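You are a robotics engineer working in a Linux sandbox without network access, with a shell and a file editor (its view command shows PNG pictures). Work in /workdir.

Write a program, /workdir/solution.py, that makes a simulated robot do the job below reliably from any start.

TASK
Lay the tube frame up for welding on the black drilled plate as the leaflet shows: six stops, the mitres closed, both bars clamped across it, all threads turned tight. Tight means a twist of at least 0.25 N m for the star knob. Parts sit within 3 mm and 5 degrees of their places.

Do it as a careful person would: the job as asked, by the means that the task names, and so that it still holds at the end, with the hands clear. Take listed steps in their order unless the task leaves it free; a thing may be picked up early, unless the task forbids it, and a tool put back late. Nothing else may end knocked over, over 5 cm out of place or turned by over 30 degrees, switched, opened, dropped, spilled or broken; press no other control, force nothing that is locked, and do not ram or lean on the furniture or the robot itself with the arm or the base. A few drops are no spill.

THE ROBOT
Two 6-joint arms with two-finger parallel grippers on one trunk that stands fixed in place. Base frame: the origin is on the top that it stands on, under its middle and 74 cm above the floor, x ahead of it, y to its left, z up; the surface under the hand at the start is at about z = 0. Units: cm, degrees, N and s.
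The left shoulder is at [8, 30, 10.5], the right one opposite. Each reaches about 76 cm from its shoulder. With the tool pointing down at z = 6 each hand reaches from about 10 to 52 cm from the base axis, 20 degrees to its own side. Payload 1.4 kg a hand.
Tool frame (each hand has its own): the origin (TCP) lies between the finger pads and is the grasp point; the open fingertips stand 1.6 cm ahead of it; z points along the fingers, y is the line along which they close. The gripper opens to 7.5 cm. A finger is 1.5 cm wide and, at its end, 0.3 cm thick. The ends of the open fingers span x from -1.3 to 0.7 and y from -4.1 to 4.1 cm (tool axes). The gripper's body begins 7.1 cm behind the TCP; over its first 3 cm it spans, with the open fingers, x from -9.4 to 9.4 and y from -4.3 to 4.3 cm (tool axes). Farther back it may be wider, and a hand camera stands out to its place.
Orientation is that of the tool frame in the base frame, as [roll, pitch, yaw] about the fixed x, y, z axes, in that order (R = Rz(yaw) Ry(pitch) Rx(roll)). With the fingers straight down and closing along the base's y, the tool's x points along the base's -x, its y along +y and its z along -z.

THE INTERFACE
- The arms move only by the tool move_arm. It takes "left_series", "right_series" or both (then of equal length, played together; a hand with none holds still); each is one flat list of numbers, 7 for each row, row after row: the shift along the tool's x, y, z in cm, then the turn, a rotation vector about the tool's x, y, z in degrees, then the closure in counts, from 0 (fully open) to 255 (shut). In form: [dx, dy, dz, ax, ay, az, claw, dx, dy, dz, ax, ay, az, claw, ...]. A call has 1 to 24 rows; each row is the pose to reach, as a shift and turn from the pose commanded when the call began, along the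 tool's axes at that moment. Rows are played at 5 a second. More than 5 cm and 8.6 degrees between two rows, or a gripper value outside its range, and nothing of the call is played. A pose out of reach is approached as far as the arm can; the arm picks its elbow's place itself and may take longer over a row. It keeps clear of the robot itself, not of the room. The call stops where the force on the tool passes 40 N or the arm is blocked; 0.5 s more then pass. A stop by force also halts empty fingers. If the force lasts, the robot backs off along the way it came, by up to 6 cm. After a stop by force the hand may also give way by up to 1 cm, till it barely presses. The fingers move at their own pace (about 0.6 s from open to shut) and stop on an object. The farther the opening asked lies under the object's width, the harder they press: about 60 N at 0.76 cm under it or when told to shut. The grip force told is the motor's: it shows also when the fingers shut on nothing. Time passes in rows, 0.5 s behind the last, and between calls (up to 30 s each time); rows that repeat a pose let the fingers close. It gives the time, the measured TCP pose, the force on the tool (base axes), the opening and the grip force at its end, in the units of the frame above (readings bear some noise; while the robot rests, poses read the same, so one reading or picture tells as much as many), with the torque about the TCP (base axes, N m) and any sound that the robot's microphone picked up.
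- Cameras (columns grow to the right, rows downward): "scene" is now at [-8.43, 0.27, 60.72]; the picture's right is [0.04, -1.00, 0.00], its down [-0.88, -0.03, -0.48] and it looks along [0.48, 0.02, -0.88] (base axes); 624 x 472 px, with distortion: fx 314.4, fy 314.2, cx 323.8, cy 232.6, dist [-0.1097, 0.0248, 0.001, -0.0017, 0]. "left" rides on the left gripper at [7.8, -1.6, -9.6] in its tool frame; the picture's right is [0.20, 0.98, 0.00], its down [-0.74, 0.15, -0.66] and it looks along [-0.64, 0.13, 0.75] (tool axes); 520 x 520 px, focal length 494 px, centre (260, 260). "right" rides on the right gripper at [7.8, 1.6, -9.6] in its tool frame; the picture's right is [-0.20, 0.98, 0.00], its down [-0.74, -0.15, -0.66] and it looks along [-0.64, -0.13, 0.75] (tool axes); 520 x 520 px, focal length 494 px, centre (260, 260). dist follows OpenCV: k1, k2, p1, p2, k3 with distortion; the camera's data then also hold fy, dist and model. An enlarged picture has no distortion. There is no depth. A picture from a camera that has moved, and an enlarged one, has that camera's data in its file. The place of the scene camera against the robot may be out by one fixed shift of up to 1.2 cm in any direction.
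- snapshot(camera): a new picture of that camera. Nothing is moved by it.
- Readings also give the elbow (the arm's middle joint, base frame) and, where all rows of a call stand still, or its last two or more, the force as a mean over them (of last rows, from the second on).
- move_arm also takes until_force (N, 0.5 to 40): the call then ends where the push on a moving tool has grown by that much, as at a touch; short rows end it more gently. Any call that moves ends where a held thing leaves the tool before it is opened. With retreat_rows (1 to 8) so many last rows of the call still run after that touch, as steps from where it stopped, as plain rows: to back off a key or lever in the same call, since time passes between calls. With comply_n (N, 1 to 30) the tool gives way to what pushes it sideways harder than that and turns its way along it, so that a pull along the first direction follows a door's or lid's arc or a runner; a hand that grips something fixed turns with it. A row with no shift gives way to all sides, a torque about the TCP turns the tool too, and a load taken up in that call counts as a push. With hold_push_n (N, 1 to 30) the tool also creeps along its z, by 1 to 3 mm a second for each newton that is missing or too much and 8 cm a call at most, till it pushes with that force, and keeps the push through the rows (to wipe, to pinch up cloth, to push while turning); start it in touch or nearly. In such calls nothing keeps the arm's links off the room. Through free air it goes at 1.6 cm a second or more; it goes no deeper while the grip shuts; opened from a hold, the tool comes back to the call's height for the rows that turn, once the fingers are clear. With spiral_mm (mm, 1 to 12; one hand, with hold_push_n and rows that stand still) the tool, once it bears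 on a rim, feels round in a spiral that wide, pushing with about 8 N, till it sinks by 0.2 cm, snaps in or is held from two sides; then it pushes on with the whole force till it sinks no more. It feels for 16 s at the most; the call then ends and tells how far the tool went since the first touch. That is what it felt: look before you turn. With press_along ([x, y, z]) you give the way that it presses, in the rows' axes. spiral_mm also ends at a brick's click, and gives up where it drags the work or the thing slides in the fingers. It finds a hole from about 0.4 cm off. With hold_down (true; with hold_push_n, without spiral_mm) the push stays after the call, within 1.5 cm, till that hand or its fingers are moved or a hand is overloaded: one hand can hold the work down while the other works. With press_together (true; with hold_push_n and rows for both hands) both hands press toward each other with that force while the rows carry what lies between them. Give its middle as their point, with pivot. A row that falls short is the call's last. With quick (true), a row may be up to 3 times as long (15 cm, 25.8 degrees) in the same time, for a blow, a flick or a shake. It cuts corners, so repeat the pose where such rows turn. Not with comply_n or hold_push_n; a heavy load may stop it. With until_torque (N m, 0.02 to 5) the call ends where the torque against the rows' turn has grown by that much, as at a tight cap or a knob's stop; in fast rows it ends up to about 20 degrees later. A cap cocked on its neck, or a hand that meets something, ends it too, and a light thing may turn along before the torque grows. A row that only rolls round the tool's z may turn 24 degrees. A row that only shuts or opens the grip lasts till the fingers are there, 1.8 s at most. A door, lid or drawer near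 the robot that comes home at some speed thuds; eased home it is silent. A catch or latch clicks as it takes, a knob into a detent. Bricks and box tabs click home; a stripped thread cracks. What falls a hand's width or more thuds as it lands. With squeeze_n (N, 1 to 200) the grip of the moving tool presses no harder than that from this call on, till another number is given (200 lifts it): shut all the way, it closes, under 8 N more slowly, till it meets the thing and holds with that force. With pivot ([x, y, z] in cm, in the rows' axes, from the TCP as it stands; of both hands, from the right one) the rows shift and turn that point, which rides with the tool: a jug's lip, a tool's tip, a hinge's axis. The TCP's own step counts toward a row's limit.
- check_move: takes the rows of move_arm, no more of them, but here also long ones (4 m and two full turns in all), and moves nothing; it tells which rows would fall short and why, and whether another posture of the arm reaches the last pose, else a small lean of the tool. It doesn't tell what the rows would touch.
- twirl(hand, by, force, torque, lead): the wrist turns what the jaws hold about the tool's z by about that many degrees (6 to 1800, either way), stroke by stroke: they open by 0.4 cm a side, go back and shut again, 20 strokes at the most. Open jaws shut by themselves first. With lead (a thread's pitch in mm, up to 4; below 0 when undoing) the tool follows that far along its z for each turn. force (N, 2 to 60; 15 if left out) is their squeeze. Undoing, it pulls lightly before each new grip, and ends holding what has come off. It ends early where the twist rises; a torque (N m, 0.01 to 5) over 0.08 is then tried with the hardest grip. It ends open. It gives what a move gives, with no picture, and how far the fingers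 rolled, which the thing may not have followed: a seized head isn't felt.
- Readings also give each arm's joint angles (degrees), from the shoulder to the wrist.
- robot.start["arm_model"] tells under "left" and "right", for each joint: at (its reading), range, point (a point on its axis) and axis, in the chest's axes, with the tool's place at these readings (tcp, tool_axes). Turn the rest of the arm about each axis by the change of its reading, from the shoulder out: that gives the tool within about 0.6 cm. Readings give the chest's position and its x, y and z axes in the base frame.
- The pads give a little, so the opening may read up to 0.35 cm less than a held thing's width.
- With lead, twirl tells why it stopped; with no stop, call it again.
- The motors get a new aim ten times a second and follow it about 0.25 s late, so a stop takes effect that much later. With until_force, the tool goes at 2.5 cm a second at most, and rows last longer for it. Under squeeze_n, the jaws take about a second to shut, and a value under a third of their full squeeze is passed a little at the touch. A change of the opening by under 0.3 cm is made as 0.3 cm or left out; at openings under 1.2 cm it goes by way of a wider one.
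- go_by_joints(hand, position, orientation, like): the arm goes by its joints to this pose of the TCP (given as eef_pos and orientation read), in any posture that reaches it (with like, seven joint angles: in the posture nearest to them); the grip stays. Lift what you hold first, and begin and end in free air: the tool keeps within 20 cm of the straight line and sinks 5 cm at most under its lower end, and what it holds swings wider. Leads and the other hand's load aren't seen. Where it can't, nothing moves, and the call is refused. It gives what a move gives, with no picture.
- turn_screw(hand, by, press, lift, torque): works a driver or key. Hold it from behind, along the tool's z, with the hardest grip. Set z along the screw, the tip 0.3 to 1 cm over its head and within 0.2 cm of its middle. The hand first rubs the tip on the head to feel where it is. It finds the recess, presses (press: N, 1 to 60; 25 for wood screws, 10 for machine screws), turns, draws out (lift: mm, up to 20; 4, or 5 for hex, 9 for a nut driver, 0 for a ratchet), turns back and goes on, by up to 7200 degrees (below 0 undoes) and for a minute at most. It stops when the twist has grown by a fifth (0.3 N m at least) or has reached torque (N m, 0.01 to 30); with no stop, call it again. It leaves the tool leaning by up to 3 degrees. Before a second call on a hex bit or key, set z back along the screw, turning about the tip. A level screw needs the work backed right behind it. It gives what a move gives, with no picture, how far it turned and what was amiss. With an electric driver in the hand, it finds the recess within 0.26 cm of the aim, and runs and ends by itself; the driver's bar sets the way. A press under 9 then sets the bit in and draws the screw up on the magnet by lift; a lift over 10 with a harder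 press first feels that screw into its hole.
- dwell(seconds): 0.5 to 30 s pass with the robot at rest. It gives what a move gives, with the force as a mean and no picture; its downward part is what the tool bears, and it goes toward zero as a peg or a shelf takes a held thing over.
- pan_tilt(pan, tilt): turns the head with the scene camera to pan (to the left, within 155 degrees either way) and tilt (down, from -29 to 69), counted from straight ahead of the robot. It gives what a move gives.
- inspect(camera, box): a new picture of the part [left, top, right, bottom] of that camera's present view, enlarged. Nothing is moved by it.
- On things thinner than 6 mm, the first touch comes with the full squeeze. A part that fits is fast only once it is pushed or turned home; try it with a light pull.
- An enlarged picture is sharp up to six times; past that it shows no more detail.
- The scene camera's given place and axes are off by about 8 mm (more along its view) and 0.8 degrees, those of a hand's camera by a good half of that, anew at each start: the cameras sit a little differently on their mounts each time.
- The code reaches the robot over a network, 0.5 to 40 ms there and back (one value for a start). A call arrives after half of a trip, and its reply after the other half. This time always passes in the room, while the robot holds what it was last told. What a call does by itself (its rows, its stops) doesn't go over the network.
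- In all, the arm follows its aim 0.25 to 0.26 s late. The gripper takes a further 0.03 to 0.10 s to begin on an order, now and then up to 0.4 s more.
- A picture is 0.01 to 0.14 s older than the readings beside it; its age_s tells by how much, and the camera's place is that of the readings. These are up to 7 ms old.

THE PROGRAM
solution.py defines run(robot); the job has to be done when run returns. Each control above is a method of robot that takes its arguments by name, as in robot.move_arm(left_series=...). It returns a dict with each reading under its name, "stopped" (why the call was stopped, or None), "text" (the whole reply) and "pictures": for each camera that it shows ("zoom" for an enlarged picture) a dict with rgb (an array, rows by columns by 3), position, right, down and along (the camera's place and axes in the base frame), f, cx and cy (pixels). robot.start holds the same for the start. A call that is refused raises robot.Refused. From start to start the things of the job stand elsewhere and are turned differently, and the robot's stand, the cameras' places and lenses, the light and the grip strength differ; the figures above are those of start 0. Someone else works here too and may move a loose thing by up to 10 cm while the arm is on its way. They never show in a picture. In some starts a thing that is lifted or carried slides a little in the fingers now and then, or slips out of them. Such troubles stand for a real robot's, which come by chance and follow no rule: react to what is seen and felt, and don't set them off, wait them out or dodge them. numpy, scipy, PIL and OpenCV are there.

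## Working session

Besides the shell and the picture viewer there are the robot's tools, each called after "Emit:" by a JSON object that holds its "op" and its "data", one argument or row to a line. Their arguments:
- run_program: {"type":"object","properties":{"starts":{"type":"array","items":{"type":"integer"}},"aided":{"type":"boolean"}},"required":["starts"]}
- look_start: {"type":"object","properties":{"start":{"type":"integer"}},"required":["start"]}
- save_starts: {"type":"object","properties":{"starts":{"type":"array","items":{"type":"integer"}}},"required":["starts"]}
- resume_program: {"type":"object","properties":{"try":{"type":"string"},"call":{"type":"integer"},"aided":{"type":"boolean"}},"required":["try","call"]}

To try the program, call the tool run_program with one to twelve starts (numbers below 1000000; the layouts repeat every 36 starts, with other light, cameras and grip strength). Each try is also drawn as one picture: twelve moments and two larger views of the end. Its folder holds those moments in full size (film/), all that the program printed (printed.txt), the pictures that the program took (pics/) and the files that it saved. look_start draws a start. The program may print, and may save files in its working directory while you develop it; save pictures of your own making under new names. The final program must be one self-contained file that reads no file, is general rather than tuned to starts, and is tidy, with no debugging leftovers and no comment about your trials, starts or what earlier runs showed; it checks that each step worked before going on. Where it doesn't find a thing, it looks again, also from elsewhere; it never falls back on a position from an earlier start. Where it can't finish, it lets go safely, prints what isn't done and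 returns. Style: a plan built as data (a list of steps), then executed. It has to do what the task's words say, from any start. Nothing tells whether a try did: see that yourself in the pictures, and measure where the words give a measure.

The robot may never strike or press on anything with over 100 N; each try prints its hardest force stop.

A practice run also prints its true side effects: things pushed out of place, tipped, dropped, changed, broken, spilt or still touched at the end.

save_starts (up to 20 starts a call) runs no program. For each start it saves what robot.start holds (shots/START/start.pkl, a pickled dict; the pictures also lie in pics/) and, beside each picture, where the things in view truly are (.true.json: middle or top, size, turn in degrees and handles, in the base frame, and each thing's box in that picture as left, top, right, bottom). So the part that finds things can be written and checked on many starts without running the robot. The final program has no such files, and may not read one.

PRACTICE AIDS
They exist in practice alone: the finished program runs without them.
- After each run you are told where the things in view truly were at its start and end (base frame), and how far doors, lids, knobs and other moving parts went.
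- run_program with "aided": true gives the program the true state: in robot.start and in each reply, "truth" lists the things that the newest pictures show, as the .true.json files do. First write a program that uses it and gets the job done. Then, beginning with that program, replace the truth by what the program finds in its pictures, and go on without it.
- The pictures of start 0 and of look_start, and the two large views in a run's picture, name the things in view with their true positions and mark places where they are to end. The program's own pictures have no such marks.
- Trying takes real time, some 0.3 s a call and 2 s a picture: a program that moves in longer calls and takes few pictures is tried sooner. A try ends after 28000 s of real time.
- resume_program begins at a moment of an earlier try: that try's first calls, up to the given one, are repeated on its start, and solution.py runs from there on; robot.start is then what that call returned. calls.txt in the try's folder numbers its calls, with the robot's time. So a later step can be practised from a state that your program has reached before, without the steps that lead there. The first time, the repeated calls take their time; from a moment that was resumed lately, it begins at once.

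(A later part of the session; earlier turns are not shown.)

```bash
cd /workdir/dev; cat parts/i_skills.py
```

```text
# ---------------------------------------------------------------- picking up


def motion(kind, old, new):
    """The least motion that takes a part from one frame to another; a round part keeps its spin, a bar either end."""
    if kind is BAR and old[:3, 0] @ new[:3, 0] < 0:
        new = new @ hinge(2, 180)
    if kind.oblong:
        return new @ inverse(old)
    return pose(new[:3, 3], turn_onto(old[:3, 2], new[:3, 2])) @ pose(-old[:3, 3])


def hover(bench, arm, tool, heights, back=0.0):
    """Travels to the first of these heights over a pose where the arm has room; back draws the hand away from it too."""
    aways = [way_out(tool) - share * back * tool[:3, 2] * (1, 1, 0) * (tool[2, 0] < 0) for share in (1, 0)]
    postures = arm.joints_near(np.array([shifted(tool, height * away) for away in aways for height in heights]))
    postures = postures[joint_room(postures) > 0]
    if not len(postures):
        raise Setback(f"the {arm.side} hand cannot get over its aim")
    bench.travel(arm, postures[np.minimum(arm.clearances(postures, bench.tall_solids(arm)).min(1), 1.5).argmax()])


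def rise(arm, height, stride=1.0):
    """Lifts the hand straight off, as far toward that height as the arm reaches."""
    tool = arm.tool
    goals = np.array([shifted(tool, way_out(tool) * height * share) for share in np.linspace(1, 0.1, 10)])
    arm.slide(goals[(joint_room(arm.joints_near(goals)) > 0).argmax()], stride)


def get_clear(arm, height):
    """Lifts the hand off; where the robot's guard against meeting itself bars that, it goes up at a slant."""
    with suppress(Barred):
        return rise(arm, height)
    for slant in sorted(ring(1, 0, 8), key=lambda slant: -slant @ arm.base[:3, 0]):
        path = arm.joints_near(np.array([shifted(arm.tool, out * slant + up * Z) for out, up in ((2, 0.5), (3.5, height))]))
        if joint_room(path).min() > 0 and arm.allows(path):
            return arm.follow(path)


def lies_otherwise(bench, part, view):
    """The best fit, resting in any way, of a part that a view does not bear out well; none where nothing fits."""
    point = apply(part.frame, anchor_of(part.kind))
    relief = relief_of(other for other in bench.parts() if other is not part)
    rivals = strays_at(view, part.kind, point, heading(part.frame[:3, 0]), relief)
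    return max((rival for rival in rivals if rival.seen > 0.15), key=lambda rival: rival.support + 0.2 * rival.colour, default=None)


def refind(bench, arm, part):
    """Looks at a loose part from the hand and gives the motion by which its place has been put right."""
    view = arm.look(bench.solids([part]))
    trials = [refit(trial, view, window) for trial in spins_of(part) for window in (0.0, 0.7, 1.5)]
    found = max(trials, key=lambda trial: trial.support + 0.15 * (trial.colour + trial.ends) - 0.05 * norm(trial.middle - part.middle))
    trace("refind", found, view, found.frame[:3, 3] - part.frame[:3, 3])
    if found.seen < 0.15:
        return np.eye(4)
    other = sized(found, view)
    if other.kind is not part.kind and part in bench.loose:
        bench.loose.remove(part)
        bench.enrol([other])
        raise Barred(f"what was taken for a {part.kind.name} is a {other.kind.name}")
    other = bench.disturbed and part in bench.loose and found.support < 0.8 and lies_otherwise(bench, part, view)
    if other:
        trace("otherwise", other, view, other.tilt, other.middle - part.middle)
    if other and other.support > max(found.support + 0.1, 0.7) and other.colour > 0.5:
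        part.frame = other.frame
        raise Barred(f"a {part.kind.name} lies otherwise than it seemed")
    if found.support + 0.2 * found.colour < 0.68 or norm(found.middle - part.middle) > 1.5:
        bench.phantoms.append(part)
        raise Setback(f"a {part.kind.name} is not where it was")
    change, part.frame = motion(part.kind, part.frame, found.frame), found.frame
    return change


def centred(part, tool):
    """The part in the tool's frame, once the shut pads have squared it."""
    frame = inverse(tool) @ part.frame
    across = frame[:3, 2] if abs(frame[1, 2]) > 0.7 else frame[:3, 1] if part.kind.oblong else Y - frame[:3, 2] * frame[1, 2]
    frame = pose(rotation=turn_onto(across * np.sign(across[1]), Y)) @ frame
    return Part(part.kind, shifted(frame, -Y * apply(frame, part.kind.middle)[1]))


def width_of(held):
    return float(span(held.kind, inverse(held.frame)))


def holds(arm, held):
    return -0.6 < arm.opening - width_of(held) < 0.35


def check_grip(arm, held):
    if not holds(arm, held):
        raise Setback(f"the {arm.side} hand does not hold the {held.kind.name}")


def get_round(bench, move):
    """Brings the open fingers round the part of a carry or a drag, whose grasp is put right on the way."""
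    arm, part, grasp = move.arm, move.part, move.grasp
    bench.use(arm)
    arm.set_fingers(move.opening)
    bench.failures.append(grasp)
    hover(bench, arm, grasp, (7, 6, HOVER), back=1.0)
    grasp = refind(bench, arm, part) @ grasp
    bench.failures[-1] = grasp
    if not arm.allows(arm.joints_near(np.array([raised(grasp, height) for height in (HOVER - 0.7, 2, 0)]))):
        raise Barred(f"the {arm.side} hand would meet the robot at the {part.kind.name}")
    hover(bench, arm, grasp, (HOVER, HOVER - 0.7))
    up = way_out(grasp)
    top = apply(part.frame, part.kind.skin)
    top = top[np.linalg.norm((top - grasp[:3, 3])[:, :2], axis=1) < 4]
    entry = min(((top - grasp[:3, 3]) @ up).max() + FINGER_TIP + 0.3, HOVER - RUN_UP)
    for _ in range(3):
        arm.stroke(shifted(grasp, entry * up), up, [grasp])
        grasp = refind(bench, arm, part) @ grasp
        across = grasp[:3, 1]
        miss = (arm.tool - grasp)[:3, 3] @ np.column_stack([np.cross(across, up), across, up])
        trace("miss", miss)
        if (np.abs(miss) < (0.6 if part.kind.oblong else 0.3, 0.25, 0.35)).all():
            break
        if miss[2] < 0.5:
            arm.take_up(grasp)
        rise(arm, entry)
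    else:
        raise Setback(f"the fingers do not get round the {part.kind.name}")
    move.grasp = grasp


def grip(bench, carry):
    """Takes hold of a part where it lies."""
    arm, part = carry.arm, carry.part
    get_round(bench, carry)
    held = centred(part, arm.tool)
    arm.set_fingers(0.0, 5)
    trace("grip", arm.opening, arm.reply[arm.side + "_grasp_force"])
    check_grip(arm, held)
    arm.held, bench.carry = held, carry
    bench.loose = [other for other in bench.loose if other is not part]
    bench.placed = {key: other for key, other in bench.placed.items() if other is not part}
    bench.failures.pop()


def drag_out(bench, kind):
    """Drags a part of this kind that no proper grip gets at to where one may."""
    drag = min((drag for part in bench.loose if part.kind is kind and not bench.carry for arm in bench.arms.values()
                for drag in plan_drags(bench, arm, part)), key=lambda drag: drag.cost, default=None)
    if not drag or np.isinf(drag.cost):
        bench.phantoms += [part for part in bench.loose if part.kind is kind]
        raise Setback(f"no {kind.name} is found that can be brought to its place")
    trace("drag", drag.cost, drag.arm.side, drag.grasp[:3, 3], (drag.route[-1] @ drag.grasp)[:3, 3], drag.opening, drag.arm.joints_at(drag.grasp).round())
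    get_round(bench, drag)
    drag.arm.set_fingers(0.0, 5)
    trace("pinch", drag.arm.opening)
    drag.arm.follow(drag.arm.line([drag.arm.tool, *drag.route @ drag.grasp], 0.6))
    drag.arm.set_fingers(drag.opening)
    rise(drag.arm, 6.0)


def head_views(bench, part):
    """Enlarged scene pictures of a part: one, or one of either end of a long tube."""
    length = part.kind.size[0]
    spans = [(sign * (length / 2 - 3), 7) for sign in (-1, 1)] if length > 20 else [(0, max(5, length / 2 + 1.5))]
    views = [bench.head.zoom(apply(part.frame, part.kind.middle + offset * X), reach) for offset, reach in spans]
    for view in views:
        view.screens = bench.solids([part]) + bench.arm_solids()
    return views


def between_ends(part, views):
    """A beam shifted along itself to where the head sees its ends, if it does."""
    trials = [Part(part.kind, part.frame @ pose(X * shift)) for shift in (0, -0.9, 0.9)]
    found = max((fit_part(trial, views, (0.4, 0.05, 0.05, 0.1, 0.2, 0.2), trial.frame, (0.45, 0.3, 0.15, 0.08)) for trial in trials),
                key=lambda trial: trial.support + trial.ends)
    shift = (inverse(part.frame) @ found.frame)[0, 3] if found.ends > 0.6 else 0.0
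    return Part(part.kind, part.frame @ pose(X * shift), found.support, ends=found.ends)


def beam_in_hand(part, tool, view, others):
    """A held beam as the hand's view and the head's show it; it may have slid or swung between the pads."""
    pivot = pose(tool[:3, 3], part.frame[:3, :3])

    def fitted(trial, reaches):
        trial = fit_part(trial, [view], (0.12, 0.06, 0.25, 0.6, 4, 0.6), pivot, reaches)
        return trial, between_ends(trial, others)

    part = between_ends(part, others)
    near, far = fitted(part, (0.15, 0.08))
    if near.support < 0.8:
        swung = [Part(part.kind, nudge_about(pivot, np.array([0, 0, drop, 0, swing, 0])) @ part.frame)
                 for drop in (0.5, 0, -0.5, -1) for swing in range(-40, 41, 5)]
        swung = sorted((fit_part(trial, [view], (0.3, 0.06, 0.25, 0.6, 4, 0.6), pivot) for trial in swung), key=lambda trial: -trial.support)
        best = max((fitted(trial, (0.15, 0.08)) for trial in swung[:6]), key=lambda pair: pair[0].support + pair[1].support)
        if best[0].support + best[1].support > near.support + far.support + 0.12:
            near, far = best
    trace("ends", far, *others, far.ends)
    return Part(part.kind, far.frame, near.support)


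def round_in_hand(part, tool, view):
    """A held pin or knob as the hand's view shows it; seen end on, a slight swing between the pads does not show."""
    part = Part(part.kind, tool @ centred(part, tool).frame)
    end_on = angle_between(part.frame[:3, 2], view.frame[:3, 3] - part.middle) < 22
    spread = (0.25, 0.06, 0.25, 0.6, 0.3 if end_on else 4, 8 if part.kind is KNOB else 0.6)
    found = max((fit_part(trial, [view], spread, tool) for trial in spins_of(part)), key=lambda trial: trial.merit)
    if found.support < (0.65 if end_on else 0.8):
        swung = [Part(part.kind, nudge_about(tool, np.array([0, 0, drop, 0, swing, 0])) @ part.frame)
                 for drop in (-0.5, 0.5, 1.5) for swing in range(-50, 51, 10)]
        swung = [Part(part.kind, tool @ centred(slide_part(trial, view, 1.5, view.frame[:3, 2]), tool).frame) for trial in swung]
        cocked = [Part(part.kind, nudge_about(tool, np.array([0, 0, 0.15, cock, swing, 0])) @ found.frame)
                  for cock in (-12, -4, 4, 12) for swing in (-5, 0, 5)]
        others = [fit_part(trial, [view], spread, tool) for trial in swung]
        others += [fit_part(trial, [view], np.maximum(spread, (0, 0.15, 0, 3, 3, 0)), tool) for trial in cocked]
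        found = max([found] + others, key=lambda trial: trial.merit + 0.08 * (trial is found))
    return found


def inspect_load(bench, arm, view):
    """Finds anew how the part sits in the fingers; gives it as it hangs in the room."""
    check_grip(arm, arm.held)
    tool = view.frame @ inverse(arm.camera) @ arm.tool
    part = Part(arm.held.kind, tool @ arm.held.frame)
    found = beam_in_hand(part, tool, view, head_views(bench, part)) if part.kind.oblong else round_in_hand(part, tool, view)
    trace("load", found, view, step_of(inverse(tool) @ found.frame @ inverse(arm.held.frame)))
    if found.support > 0.55:
        arm.held = Part(part.kind, inverse(tool) @ found.frame)
    return Part(part.kind, tool @ arm.held.frame)


# ---------------------------------------------------------------- putting down


def aim_at(bench, arm, slot):
    """Looks at the plate and the held part, and gives the tool pose that has the part in the slot."""
    view = bench.sight_plate(arm)
    trace("holes", view.certainty is not None, step_of(inverse(arm.camera) @ view.frame))
    part = inspect_load(bench, arm, view)
    return motion(part.kind, part.frame, slot) @ arm.tool


def height_over(arm, goal):
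    return arm.tool[2, 3] - goal[2, 3]


def off(slot, along=0.0, inward=0.0, height=0.0, dip=0.0):
    """The motion that takes a part out of its slot by so much, its +x end dipped by so many degrees."""
    return nudge_about(slot, np.array([along, inward, height, 0, dip, 0]))


def approach(bench, arm, slot, route):
    """Takes the held part along a route of offsets from its slot, once its aim holds at the first of them."""
    goal = aim_at(bench, arm, slot)
    up = (route[0] - route[1]) @ slot[:, 3]
    up = up[:3] / up[2]
    for _ in range(3):
        arm.stroke(route[0] @ goal, up)
        arm.take_up(route[0] @ goal)
        goal = aim_at(bench, arm, slot)
        miss = (arm.tool - route[0] @ goal)[:3, 3]
        trace("aim", miss, arm.trim)
        if norm(miss * (1, 1, 0.6)) < 0.2:
            break
    arm.stroke(route[0] @ goal, up, [offset @ goal for offset in route[1:]], 0.25)
    trace("enter", (arm.tool - route[-1] @ goal)[:3, 3], arm.reply[arm.side + "_force"])
    return goal


def circle(arm, middle, radii):
    """Goes once round a pose, level, at radii that grow from the first to the second."""
    steps = ring(1, 0, 12) * np.linspace(*radii, 12)[:, None]
    arm.follow(arm.joints_at(np.array([shifted(middle, step) for step in steps])))


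def press(arm, goal, way, most):
    """Pushes ever harder toward a pose, till the tool is there or the push has grown to most."""
    for force in np.arange(0, most + 0.1, 0.3):
        arm.push = force * way
        arm.follow(arm.joints_at(goal[None]))
        trace("push", force, (arm.tool - goal)[:3, 3], step_of(inverse(goal) @ arm.tool)[3:])
        if (arm.tool - goal)[:3, 3] @ way > -0.03:
            break


def touch_down(arm, goal):
    """Lowers the held part till it bears on what is under it, with a wiggle where it binds; a pin drops the last of it."""
    for _ in range(3):
        arm.slide(shifted(goal, -0.3 * Z), 0.4)
        trace("down", (arm.tool - goal)[:3, 3], arm.reply[arm.side + "_force"])
        if height_over(arm, goal) < 0.35:
            return
        circle(arm, shifted(goal, -0.7 * Z), (0.3, 0.5))
    if arm.held.kind is not PIN or height_over(arm, goal) > 1.2:
        raise Setback(f"the {arm.held.kind.name} sticks on its way down")


def feel_in(bench, arm, slot, level):
    """Lowers the held part into or onto a round mate that it meets at that height, spiralling on the rim if need be."""
    for attempt in range(4):
        inside = off(slot, height=level - 1.2)
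        goal = approach(bench, arm, slot, [off(slot, height=level + 0.4), inside])
        rim = min(height_over(arm, goal), level + 0.2)
        radii = np.linspace(0.1, 0.7 + 0.1 * attempt, 7)
        for span in zip(radii, radii[1:]):
            if height_over(arm, goal) < level - 0.65 or height_over(arm, goal) < rim - 0.3:
                return touch_down(arm, goal)
            circle(arm, shifted(goal, (rim - 0.55) * Z), span)
            trace("feel", (arm.tool - goal)[:3, 3], arm.reply[arm.side + "_force"])
        rise(arm, 1.5)
    raise Setback(f"the {arm.held.kind.name} does not go into its place")


def settle(bench, arm, slot, goal, within):
    """Sets the held beam down over again till its miss along, across and in heading is within these."""
    bias, level = np.zeros(6), np.array([1, 1, 0, 0, 0, 1])
    for _ in range(6):
        aim = nudge_about(slot, bias) @ goal
        arm.stroke(off(slot, height=0.1) @ aim, Z, [off(slot, height=-0.25) @ aim], 0.3)
        goal = aim_at(bench, arm, slot)
        miss = step_of(inverse(slot) @ arm.tool @ inverse(goal) @ slot)
        trace("settle", miss)
        if (np.abs(miss[level > 0]) < within).all():
            break
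        bias -= 0.6 * miss * level
    if height_over(arm, goal) > 0.5:
        raise Setback(f"something lies under the {arm.held.kind.name}")


def work_in(arm, slot, goal):
    """Slides the held short tube to a pose with a dying sway, by which it finds the middle between two mitres.

    It lies between them already, so a pose far along from there is not believed.
    """
    along = (goal - arm.tool)[:3, 3] @ slot[:3, 0]
    goal, bias = off(slot, -along * (abs(along) > 0.5)) @ goal, np.zeros(2)
    for sway in np.linspace(0.25, 0.0, 7):
        arm.follow(arm.joints_near(np.array([off(slot, bias[0] + sway * way, bias[1], -0.1) @ goal for way in (1, 1, -1, -1, 0)])))
        miss = ((goal - arm.tool)[:3, 3] @ slot[:3, :3])[:2]
        trace("work", miss, bias)
        if norm(miss) < 0.05:
            break
        bias = np.clip(bias + np.clip(miss * (0.4, 0.9), -0.15, 0.15), -0.45, (0.45, 0.65))


def put_by(bench, carry):
    """Sets a part down on the table, where it rights itself if it hangs askew."""
    arm = carry.arm
    goal = aim_at(bench, arm, carry.slot)
    if gap(goal, carry.release)[1] > 12:
        goal = carry.release
    arm.stroke(shifted(goal, 2.5 * Z), Z, [shifted(goal, -0.3 * Z)])
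    if height_over(arm, goal) > 0.6:
        arm.slide(shifted(goal, -1.2 * Z), 0.3)


def seat_stop(bench, carry):
    feel_in(bench, carry.arm, carry.slot, PIN_SHANK)


def lay_long_tube(bench, carry):
    arm, slot = carry.arm, carry.slot
    inside = off(slot, inward=0.2, height=STOP_HEIGHT - 1.2)
    goal = approach(bench, arm, slot, [off(slot, inward=0.35, height=STOP_HEIGHT + 0.4), inside])
    if height_over(arm, inside @ goal) > 0.7:
        raise Setback("the long tube does not go down between the stops")
    true_long_tube(bench, arm, slot, goal)


def true_long_tube(bench, arm, slot, goal):
    """Midway between the plate's ends, and out against the stops."""
    outward = off(slot, inward=-0.13)
    settle(bench, arm, outward @ slot, outward @ goal, (0.08, 0.07, 0.6))


def lay_short_tube(bench, carry):
    """Against its stop with one end dipped, along to that mitre, the other end down, and in till the mitres close."""
    arm, slot = carry.arm, carry.slot
    rooms = {end: joint_room(arm.joints_at(off(slot, height=3.5, dip=DIP * end) @ carry.release)) for end in (-1, 1)}
    end = max(rooms, key=rooms.get)
    route = [off(slot, along * end, inward, height, DIP * end)
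             for along, inward, height in ((-0.5, 0.3, 3.7), (-0.5, 0.15, 2.85), (-0.4, -0.35, 2.55), (0.35, -0.35, 2.5))]
    for force in (0.6, 2.4, 4.2):
        goal = approach(bench, arm, slot, route)
        press(arm, off(slot, 0.45 * end, -0.35, 2.5, DIP * end) @ goal, end * slot[:3, 0], force)
        arm.push = np.minimum(1, 0.6 / (norm(arm.push) + 1e-6)) * arm.push
        arm.follow(arm.line([route[-1] @ goal, *(off(slot, 0.45 * end, -0.35, height) @ goal for height in (1.4, 0.5))], 0.3))
        arm.push = np.zeros(3)
        trace("level", (arm.tool - goal)[:3, 3], step_of(inverse(goal) @ arm.tool)[3:], arm.reply[arm.side + "_force"])
        if height_over(arm, goal) < 1.25:
            break
        rise(arm, 2.5)
    else:
        raise Setback("the short tube does not go down between its stop and the mitres")
    touch_down(arm, off(slot, inward=-0.1) @ goal)
    work_in(arm, slot, off(slot, inward=0.16) @ aim_at(bench, arm, slot))


def lay_bar(bench, carry):
    feel_in(bench, carry.arm, carry.slot, STUD_TOP - TUBE_TOP)


def true_bar(bench, arm, slot, goal):
    settle(bench, arm, slot, goal, (0.2, 0.2, 1.5))


def start_knob(bench, carry):
    """Sets the knob on its stud and turns it on, till it stays there against a light pull."""
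    arm, slot = carry.arm, carry.slot
    for _ in range(3):
        goal = approach(bench, arm, slot, [off(slot, height=1.5), off(slot, height=0.5)])
        path = winding_path(arm, shifted(goal, 0.6 * Z), slot[:3, 3])
        if len(path) < 7:
            raise Setback(f"the {arm.side} hand has no room to turn the star knob")
        arm.follow(path[1:], until_torque=WINDING_TORQUE)
        before = arm.tool
        arm.slide(shifted(before, 0.9 * Z), 0.3)
        trace("pull", len(path), height_over(arm, before), (before - goal)[:3, 3], arm.reply[arm.side + "_force"])
        if height_over(arm, before) < 0.5:
            arm.slide(before, 0.3)
            return
        rise(arm, 1.5)
        hover(bench, arm, carry.release, (HOVER,))
    raise Setback("the star knob does not take the thread")


SETTERS = {PIN: seat_stop, LONG_TUBE: lay_long_tube, SHORT_TUBE: lay_short_tube, BAR: lay_bar, KNOB: start_knob}


def let_go(bench, arm):
    """Opens the fingers and draws them off; gives the part as it is believed to lie."""
    part, width = Part(arm.held.kind, arm.tool @ arm.held.frame, support=0.85, colour=1, seen=1), width_of(arm.held)
    arm.held = bench.carry = None
    bench.loose.append(part)
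    arm.relax()
    arm.set_fingers(width + 2 * RELEASE_GAP)
    rise(arm, 6.0, 0.7)
    return part


def set_down(bench, arm):
    """Lowers the held part where it is, till it bears on something, and lets go."""
    for _ in range(40):
        goal = shifted(arm.tool, -Z)
        arm.slide(goal, 0.5)
        if height_over(arm, goal) > 0.6:
            break
    let_go(bench, arm)


def offset_from(part, slot):
    """Shifts and turns of a part from its slot, in the slot's axes."""
    return step_of(inverse(slot) @ motion(part.kind, slot, part.frame) @ slot)


def measure(part, slot, views):
    """The part fitted as one that has gone into its slot: a beam lies level there, a round part stands on its axis."""
    along, across, height, _, _, yaw = offset_from(part, slot)
    if part.kind.oblong:
        trials = [fit_part(Part(part.kind, slot @ flat_pose(along + shift, across, 0, yaw)), views, (0.3, 0.3, 0.02, 0.1, 0.1, 2))
                  for shift in (0, -0.45, 0.45)]
        return max(trials, key=lambda found: found.support + 0.03 * (found is trials[0]))
    spread = (0.05, 0.05, 0.4, 0.5, 0.5, 10 if part.kind is KNOB else 0.1)
    return max((fit_part(trial, views, spread) for level in (0, max(height, 0.4))
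                for trial in spins_of(Part(part.kind, slot @ pose(level * Z)))), key=lambda found: found.support)


def is_seated(part, slot):
    """Whether a part has gone into its slot, if perhaps askew."""
    offset = np.abs(offset_from(part, slot))
    limits = (0.9, 0.9, 0.3, 4, 4, 12) if part.kind.oblong else (0.3, 0.3, 1.4 if part.kind is KNOB else 0.35, 5, 5, 180)
    return part.support > 0.45 and (offset < limits).all()


def leave_in(bench, arm, number):
    """Lets go of a part in its slot and checks that it lies there; what is in doubt is left for the next survey."""
    part = let_go(bench, arm)
    slot = SLOTS[part.kind][number]
    views = [bench.sight_plate(arm, without=[part])] + (head_views(bench, part) if part.kind.oblong else [])
    found = measure(part, slot, views)
    trace("measure", found, *views, offset_from(found, slot))
    bench.loose.remove(part)
    bench.placed[part.kind, number] = found if is_seated(found, slot) else part
    if not is_seated(found, slot):
        raise Setback(f"the {part.kind.name} is not seen to lie where it was put")


def deliver(bench, carry):
    """Takes the held part to where a carry ends, and leaves it there."""
    arm = carry.arm
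    bench.failures.append(carry.release)
    hover(bench, arm, carry.release, (6, HOVER))
    (SETTERS[carry.part.kind] if on_plate(carry.slot[:3, 3]) else put_by)(bench, carry)
    bench.failures.pop()
    if carry.number is None:
        let_go(bench, arm).frame = carry.slot
        bench.failures.append(carry.slot)
    else:
        leave_in(bench, arm, carry.number)


def regrip(bench, kind, number):
    """Takes hold of a part that lies in its slot; gives the arm."""
    part = bench.placed[kind, number]
    carry = min((carry_of(arm, part, pick, pick) for arm, pick in picks_of(bench, part).items()), key=lambda carry: carry.cost)
    if np.isinf(carry.cost):
        raise Setback(f"the {kind.name} cannot be gripped where it lies")
    grip(bench, carry)
    return carry.arm


# ---------------------------------------------------------------- tightening

WINDING_HEIGHT = BAR_TOP + 3.1
WINDING_OPENING = 6.5
WINDING_TORQUE = 0.3
TIGHT_TORQUE = 0.55


def winding_stroke(bench, arm, stud):
    """The longest stroke in which the hand can turn a knob on this stud: its first pose and its postures."""
    tools = np.array([tool_pose((*stud, WINDING_HEIGHT), yaw) for yaw in np.arange(0, 360, WINDING_STEP)])
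    strokes = [(np.eye(4), np.zeros((0, 6)))]
    for tool in tools[joint_room(arm.joints_near(raised(tools, HOVER))) > 0]:
        path = winding_path(arm, tool, tool[:3, 3])
        if len(path):
            strokes.append((tool, path[np.minimum.accumulate(arm.clearances(path, bench.fixtures[-3:]).min(1)) > 1.0]))
    return max(strokes, key=lambda stroke: len(stroke[1]) - stroke[1][:, 3].max(initial=70) / 10)


def holds_twist(arm, path):
    """Turns on in small steps till the soft wrist trails by as much as the wanted twist bends it."""
    for goal in [posture for pair in zip(path[:6], path[1:]) for posture in np.linspace(*pair, 4)[1:]]:
        arm.follow([goal])
        twist = step_of(inverse(forward(arm.side, arm.posture)) @ forward(arm.side, goal))[5] / SOFTNESS[5]
        trace("twist", twist, arm.reply[arm.side + "_moment"][2])
        if twist > TIGHT_TORQUE and arm.reply[arm.side + "_moment"][2] > TIGHT_TORQUE:
            return True
    return False


def tighten(bench, number):
    """Winds a started knob down, stroke by stroke, till it is tight."""
    knob = bench.placed[KNOB, number]
    strokes = {arm: winding_stroke(bench, arm, STUDS[number]) for arm in bench.arms.values()}
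    arm = max(strokes, key=lambda arm: (len(strokes[arm][1]), -norm(apply(bench.base, arm_foot(arm.side))[:2] - STUDS[number])))
    (tool, path), stiff = strokes[arm], False
    if len(path) < 5:
        raise Setback("no hand has room to turn the star knob")
    bench.use(arm)
    arm.set_fingers(WINDING_OPENING)
    hover(bench, arm, tool, (HOVER,))
    bench.sight_plate(arm)
    arm.stroke(shifted(tool, 2.0 * Z), Z, [tool])
    path = winding_path(arm, tool, tool[:3, 3])[:len(path)]
    for _ in range(math.ceil(10 * 360 / WINDING_STEP / len(path))):
        arm.set_fingers(0.0, 3)
        check_grip(arm, centred(knob, arm.tool))
        if stiff and holds_twist(arm, path):
            bench.tight.add(number)
            break
        stiff = not stiff and not arm.follow(path[1:], until_torque=WINDING_TORQUE)
        trace("wind", len(path), stiff, arm.tool[:3, 3], arm.reply[arm.side + "_moment"][2])
        arm.set_fingers(WINDING_OPENING, 2)
        arm.follow(path[:np.abs(path - arm.q).sum(1).argmin() + 1:3][::-1], quick=True)
    arm.relax()
    arm.set_fingers(WINDING_OPENING)
    rise(arm, 6.0, 0.7)
    if number not in bench.tight:
        bench.loose.append(bench.placed.pop((KNOB, number)))
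        raise Setback("the star knob turns without getting tight")
    knob.frame = SLOTS[KNOB][number]
```

```bash
cd /workdir/dev; grep -n "def wrap" -A4 parts/*.py; python3 final.py; cat ed.py; awk 'length>132{print FILENAME": "FNR": "$0}' parts/*.py
```

```text
parts/a_geom.py:34:def wrap(angle, period=360.0):
parts/a_geom.py-35-    return (angle + period / 2) % period - period / 2
parts/a_geom.py-36-
parts/a_geom.py-37-
parts/a_geom.py-38-def heading(vector):
unused ['run', 'wrap']
undefined []
long [(888, 133), (950, 135), (967, 133), (1109, 140), (1674, 134), (1956, 137), (2054, 135), (2106, 146), (2172, 135), (2283, 133), (2302, 141)] 2911 lines
def sub(path,old,new,cnt=1):
    path='/workdir/dev/'+path; s=open(path).read(); assert s.count(old)>=1,(path,old[:60]); open(path,'w').write(s.replace(old,new) if cnt==0 else s.replace(old,new,cnt))
def cut(path,a,b,new):
    path='/workdir/dev/'+path; s=open(path).read(); i=s.index(a); j=s.index(b,i) if b else len(s); open(path,'w').write(s[:i]+new+s[j:])
parts/e_find.py: 76:     return abs(pin.frame[2, 3] - PLATE_TOP + PIN_SHANK) > 1 or np.linalg.norm((HOLES - pin.frame[:3, 3])[:, :2], axis=1).min() < 0.35
parts/e_find.py: 138:     rivals = [fit_part(Part(other, part.frame @ pose(sign * (other.size - part.kind.size) / 2)), [view], (0.5, 0.2, 0.03, 0.1, 0.1, 2))
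parts/e_find.py: 156:     found += [part_at(kind, frame, view) for kind in kinds for level in (0.0, PLATE_TOP) for frame in flat_guesses(kind, view, level)
parts/e_stray.py: 102:     return [replace(part, support=part.support - 0.07) for part in found if part.seen > 0.3 and part.merit > (0.6 if kind.oblong else 0.72)]
parts/g_room.py: 151:         trace("stock", [(part.kind.name[:6], *apply(inverse(self.base), part.middle).round(1).tolist(), round(part.tilt), round(float(part.merit), 2)) for part in self.loose],
parts/g_room.py: 217:                    for aims, distance in ((points, 34), (points[beside], 28)) for posture in self.vantages(arm, aims, distance)[:120]]
parts/g_room.py: 231:             trace("search", arm.side, view.on_level(view.centre, 0), [(p.kind.name, p.middle.round(1).tolist(), round(float(p.merit), 2)) for p in found], {kind.name: count for kind, count in self.missing().items()})
parts/h_grips.py: 251:     return [pose(hole - PIN_SHANK * Z) for hole in bench.empty_holes() if all(norm((hole - slot[:3, 3])[:2]) > 1 for slot in SLOTS[PIN])]
parts/h_grips.py: 349:     direct = [[min((carry_of(arm, part, pick, places[arm, number]) for arm, pick in picks[part].items()), key=lambda carry: carry.cost)
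parts/h_grips.py: 401:     routes = np.array([[pose(foot + 0.3 * Z) @ hinge(2, math.degrees(arc * share / norm(outward))) @ pose(unit(outward) * out * share ** 3 - foot)
parts/i_skills.py: 54:     found = max(trials, key=lambda trial: trial.support + 0.15 * (trial.colour + trial.ends) - 0.05 * norm(trial.middle - part.middle))
parts/i_skills.py: 150:     trace("drag", drag.cost, drag.arm.side, drag.grasp[:3, 3], (drag.route[-1] @ drag.grasp)[:3, 3], drag.opening, drag.arm.joints_at(drag.grasp).round())
parts/i_skills.py: 172:     found = max((fit_part(trial, views, (0.4, 0.05, 0.05, 0.1, 0.2, 0.2), trial.frame, (0.45, 0.3, 0.15, 0.08)) for trial in trials),
parts/i_skills.py: 191:         swung = sorted((fit_part(trial, [view], (0.3, 0.06, 0.25, 0.6, 4, 0.6), pivot) for trial in swung), key=lambda trial: -trial.support)
```

```bash
cd /workdir/dev; sed -n 30,40p parts/a_geom.py; sed -n 72,78p parts/e_find.py; sed -n 134,142p parts/e_find.py; sed -n 152,160p parts/e_find.py; sed -n 96,102p parts/e_stray.py; sed -n 212,220p parts/g_room.py; sed -n 248,252p parts/h_grips.py; sed -n 345,352p parts/h_grips.py; sed -n 398,404p parts/h_grips.py; cat parts/c_plate.py | sed -n 1,130p
```

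```text
def unit(vector):
    return vector / (np.linalg.norm(vector, axis=-1, keepdims=True) + 1e-12)


def wrap(angle, period=360.0):
    return (angle + period / 2) % period - period / 2


def heading(vector):
    return np.degrees(np.arctan2(vector[..., 1], vector[..., 0]))



def stands(pin):
    """Whether a pin at the height of the holes is in one."""
    return abs(pin.frame[2, 3] - PLATE_TOP + PIN_SHANK) > 1 or np.linalg.norm((HOLES - pin.frame[:3, 3])[:, :2], axis=1).min() < 0.35


    """A tube that shows one end only may be of the other length; gives the one that fits clearly better."""
    if part.kind not in (LONG_TUBE, SHORT_TUBE) or part.ends > 0.9:
        return part
    other = SHORT_TUBE if part.kind is LONG_TUBE else LONG_TUBE
    rivals = [fit_part(Part(other, part.frame @ pose(sign * (other.size - part.kind.size) / 2)), [view], (0.5, 0.2, 0.03, 0.1, 0.1, 2))
              for sign in (-1, 1)]
    trace("sized", part, part.ends, *[(round(r.support, 2), round(float(r.colour), 2), round(r.ends, 2)) for r in rivals])
    return max([part] + rivals, key=lambda tube: tube.support * tube.colour * (1 + tube.ends) + 0.3 * (tube is part))


def find_parts(view, kinds, known):
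    """Parts of these kinds that the view shows besides the known ones."""
    found = [pin_at(pixel, view) for pixel in red_spots(view, known)] if PIN in kinds else []
    found += [part_at(kind, frame, view) for kind in kinds for level in (0.0, PLATE_TOP) for frame in flat_guesses(kind, view, level)
              if not any(overlap(Part(kind, frame), part) for part in known)]
    found += [part_at(part.kind, part.frame @ hinge(2, spin), view) for part in surest(found, known, view)
              if part.kind.oblong and part.merit < 0.65 and part.colour > 0.6 for spin in (-8, -4, 4, 8)]
    return [sized(part, view) for part in surest(found, known, view)
    relief = relief_of(known)
    if kind is PIN:
        spots = [(view.on_level(pixel, PLATE_TOP), 0) for pixel in red_spots(view, known)]
    else:
        spots = stray_patches(kind, view, known, blinds)[:8]
    found = [part for point, yaw in spots for part in strays_at(view, kind, point, yaw, relief)]
    return [replace(part, support=part.support - 0.07) for part in found if part.seen > 0.3 and part.merit > (0.6 if kind.oblong else 0.72)]
        points, unseen = SEARCH_GRID[free], self.unseen[free]
        beside = on_plate(points, 4) & ~on_plate(points)
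        weights = 1.0 + 10 * unseen + 60 * beside * (unseen + 0.1)
        weights += 200 * sum(np.linalg.norm((points - part.middle)[:, :2], axis=1) < 2 for part in glimpsed)
        options = [(arm, posture, self.shown_from(arm, posture, points)) for arm in self.arms.values()
                   for aims, distance in ((points, 34), (points[beside], 28)) for posture in self.vantages(arm, aims, distance)[:120]]
        for _ in range(16):
            wanted = [kind for kind in self.missing() if kind in kinds]
            arm, posture, shown = max(options, key=lambda option: weights[option[2]].sum() * (1 if option[0].is_parked else 1.5))


def spare_holes(bench):
    return [pose(hole - PIN_SHANK * Z) for hole in bench.empty_holes() if all(norm((hole - slot[:3, 3])[:2]) > 1 for slot in SLOTS[PIN])]

    numbers = [number for number, slot in open_slots(bench, kind).items()
               if bench.carry or not any(overlap(Part(kind, slot), other) for other in bench.loose if other.kind is not kind)]
    places = places_of(bench, kind, parts)
    picks = {part: picks_of(bench, part) for part in parts}
    direct = [[min((carry_of(arm, part, pick, places[arm, number]) for arm, pick in picks[part].items()), key=lambda carry: carry.cost)
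               for number in numbers] for part in parts]
    for carry in (carry for row in direct for carry in row):
        blocked = any(overlap(other, Part(kind, carry.slot)) for other in bench.loose if other is not carry.part)
    tools, costs = tools[np.isfinite(costs)], costs[np.isfinite(costs)]
    feet = {side: apply(bench.base, arm_foot(side)) for side in SIDES}
    foot, outward, shares = feet[arm.side], (part.middle - feet[arm.side]) * (1, 1, 0), np.linspace(0.2, 1, 5)
    routes = np.array([[pose(foot + 0.3 * Z) @ hinge(2, math.degrees(arc * share / norm(outward))) @ pose(unit(outward) * out * share ** 3 - foot)
                        for share in shares] for arc in (-12, -8, -4, 0, 4, 8, 12) for out in (-6, 0, 5, 8) if arc or out])
    rooms = distance_to(others, carried(routes, skin)).min(2)
    radii = np.linalg.norm(carried(routes[:, -1], part.middle[None]) - list(feet.values()), axis=2).min(1)

# ---------------------------------------------------------------- the plate
# Plate frame: origin on the table under the plate's middle, y along its long side.

PLATE_TOP = 4.5
PLATE_HALF = np.array([12.5, 17.5])
STUD_TOP = 9.5
PITCH = 5.0
HOLE_RADIUS = 0.8
STUDS = [(0.0, -5.0), (0.0, 5.0)]
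HOLES = np.array([(PITCH * i, PITCH * j, PLATE_TOP) for i in range(-2, 3) for j in range(-3, 4)
                  if (PITCH * i, PITCH * j) not in STUDS])


def rough_plate(view):
    """Pose of the plate in the view's frame, from the grid of dark holes."""
    density, low = 3.0, np.array([5.0, -75.0])
    pixels = view.project(level_grid(low, (65, 75), PLATE_TOP, density))
    shade = np.log(sample(view.grey, pixels) + 6)
    inner = cv2.filter2D(shade, -1, disc(0.5 * density) / disc(0.5 * density).sum())
    around = [np.roll(inner, np.round(step[:2]).astype(int), (0, 1)) for step in ring(1.6 * density, 0, 8)]
    holes = np.clip(np.sort(around, 0)[1] - inner, 0, 0.6) * view.holds(pixels)
    holes = cv2.GaussianBlur(holes.astype(np.float32), (0, 0), 1.0)
    best = (-1.0, None)
    for yaw in np.arange(-24, 24.1, 1.0):
        steps = np.round(apply(flat_pose(0, 0, 0, yaw), HOLES)[:, :2] * density).astype(int)
        votes = sum(np.roll(holes, -step, (0, 1)) for step in steps) / len(steps)
        cell = np.unravel_index(votes.argmax(), votes.shape)
        if votes[cell] > best[0]:
            best = (float(votes[cell]), flat_pose(*(low + np.array(cell) / density), 0, yaw))
    return best[1]


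def dark_spots(view):
    """Middles of the round black spots that could be holes; the view's frame is the plate's."""
    size = int(min(view.scale_at(view.on_level(np.array([view.width / 2, view.height * 0.2]), PLATE_TOP)), 45) * 2.2) | 1
    smooth = cv2.GaussianBlur(view.grey, (0, 0), max(0.6, size / 60))
    ground = cv2.morphologyEx(smooth, cv2.MORPH_CLOSE, np.ones((size, size), np.uint8))
    spots = []
    for share in (0.3, 0.45, 0.6):
        mask = (smooth < share * np.minimum(ground, 110)).astype(np.uint8)
        for outline in cv2.findContours(mask, cv2.RETR_LIST, cv2.CHAIN_APPROX_NONE)[0]:
            outline = outline[:, 0].astype(float)
            if len(outline) < 10 or not view.holds(outline, 1).all():
                continue
            flat = view.on_level(outline, PLATE_TOP)[:, :2].astype(np.float32)
            middle, sides, _ = cv2.fitEllipse(flat * 100)
            sides = np.array(sides) / 100
            fill = cv2.contourArea(flat) / (np.pi / 4 * sides.prod() + 1e-9)
            if 1.0 < sides.min() and sides.max() < 2.3 and sides.max() < 1.5 * sides.min() and abs(fill - 1) < 0.08:
                pixel = view.project(np.append(np.array(middle) / 100, PLATE_TOP))
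                if all(norm(pixel - other) > 5 for other in spots):
                    spots.append(pixel)
    return np.array(spots).reshape(-1, 2)


def match_holes(view, anchor, spread, empty):
    """Camera pose that lays the hole grid on the dark spots; it turns about the anchor point."""
    spots = dark_spots(view)
    if len(spots) < 3:
        return None
    pivot, first = pose(anchor), view.frame

    def camera(step):
        return pivot @ nudge(step) @ inverse(pivot) @ first

    seen = view.on_level(spots, PLATE_TOP)
    ground = np.median(sample(view.colour, view.project((seen[:, None] + ring(1.5, 0, 6)).reshape(-1, 3))), 0)
    order = np.argsort(np.linalg.norm(seen - anchor, axis=1))
    starts = [np.zeros(3)]
    for point in seen[order[:3]]:
        starts += [hole - point for hole in empty if norm(hole - point) < 1.5 + 3 * spread[0]]
    best = (0.0, None)
    for shift in starts:
        step = np.append(shift, (0, 0, 0))
        for count, gate in ((3, 1.6), (5, 1.4), (8, 1.0), (40, 0.7), (40, 0.3)):
            view.frame = camera(step)
            apart = np.linalg.norm(view.on_level(spots[order[:count]], PLATE_TOP)[:, None] - empty, axis=2)
            close = apart.min(1) < gate
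            pixels, holes = spots[order[:count]][close], empty[apart.argmin(1)][close]
            if len(holes):
                step, _ = solve(lambda s: (view.project(holes, camera(s)) - pixels).ravel(), step, spread, 4 * gate, 4)
        expected = view.project(empty, camera(step))
        bright = view.holds(expected) & (sample(view.colour, expected)[:, 0] > 1.4 * ground[0])
        score = len(holes) - bright.sum() - 0.1 * ((step / spread) ** 2).sum()
        if len(holes) >= 3 and score > best[0]:
            best = (score, camera(step))
    view.frame = first
    return best[1]


def fit_holes(view, anchor, spread, empty=HOLES, rough=True):
    """Moves the view's camera so that the rims of the holes fit; gives the count of holes that bear it out."""
    first, pivot = view.frame, pose(anchor)
    matched = match_holes(view, anchor, spread, empty) if rough else first
    if matched is None:
        return 0
    change = inverse(pivot) @ matched @ inverse(first) @ pivot
    step = np.append(change[:3, 3], turn_vector(change))

    def camera(s):
        return pivot @ nudge(s) @ inverse(pivot) @ first

    rim = ring(HOLE_RADIUS, 0, 20)
    points = (empty[:, None] + rim).reshape(-1, 3)
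    ahead = (empty[:, None] + rim + 0.01 * np.cross(Z, rim)).reshape(-1, 3)
    middles = np.repeat(empty, len(rim), 0)
    facing = -unit(points - matched[:3, 3])[:, 2] > 0.3
    step = np.append(step, 0.0)
    for reach, scale in ((5, 1.5), (3, 0.6), (2, 0.4)):
        frame = camera(step[:6])
        pixels = view.project(points, frame)
        normals = normals_of(pixels, view.project(ahead, frame), view.project(middles, frame))
        offset, found = find_edges(view.grey, pixels, normals, reach, 1, 2.0)
        dark, light = (sample(view.grey, pixels + normals * (offset[:, None] + d)) for d in (-2.5, 2.5))
        found &= view.holds(pixels, reach + 3) & facing & (dark < 0.6 * light)
        found &= np.repeat(found.reshape(len(empty), -1).mean(1) > 0.45, len(rim))
        if found.sum() < 30:
            return 0
        target, normal, used = (pixels + normals * offset[:, None])[found], normals[found], points[found]

        def residual(s):
            return ((view.project(used, camera(s[:6])) - target) * normal).sum(1) + s[6]

        step, view.certainty = solve(residual, step, np.append(spread, 0.5), scale)
    good = np.zeros(len(points), bool)
    good[found] = np.abs(residual(step)) < 0.9
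    view.frame = camera(step[:6])
    return int((good.reshape(len(empty), -1).mean(1) > 0.5).sum())
```

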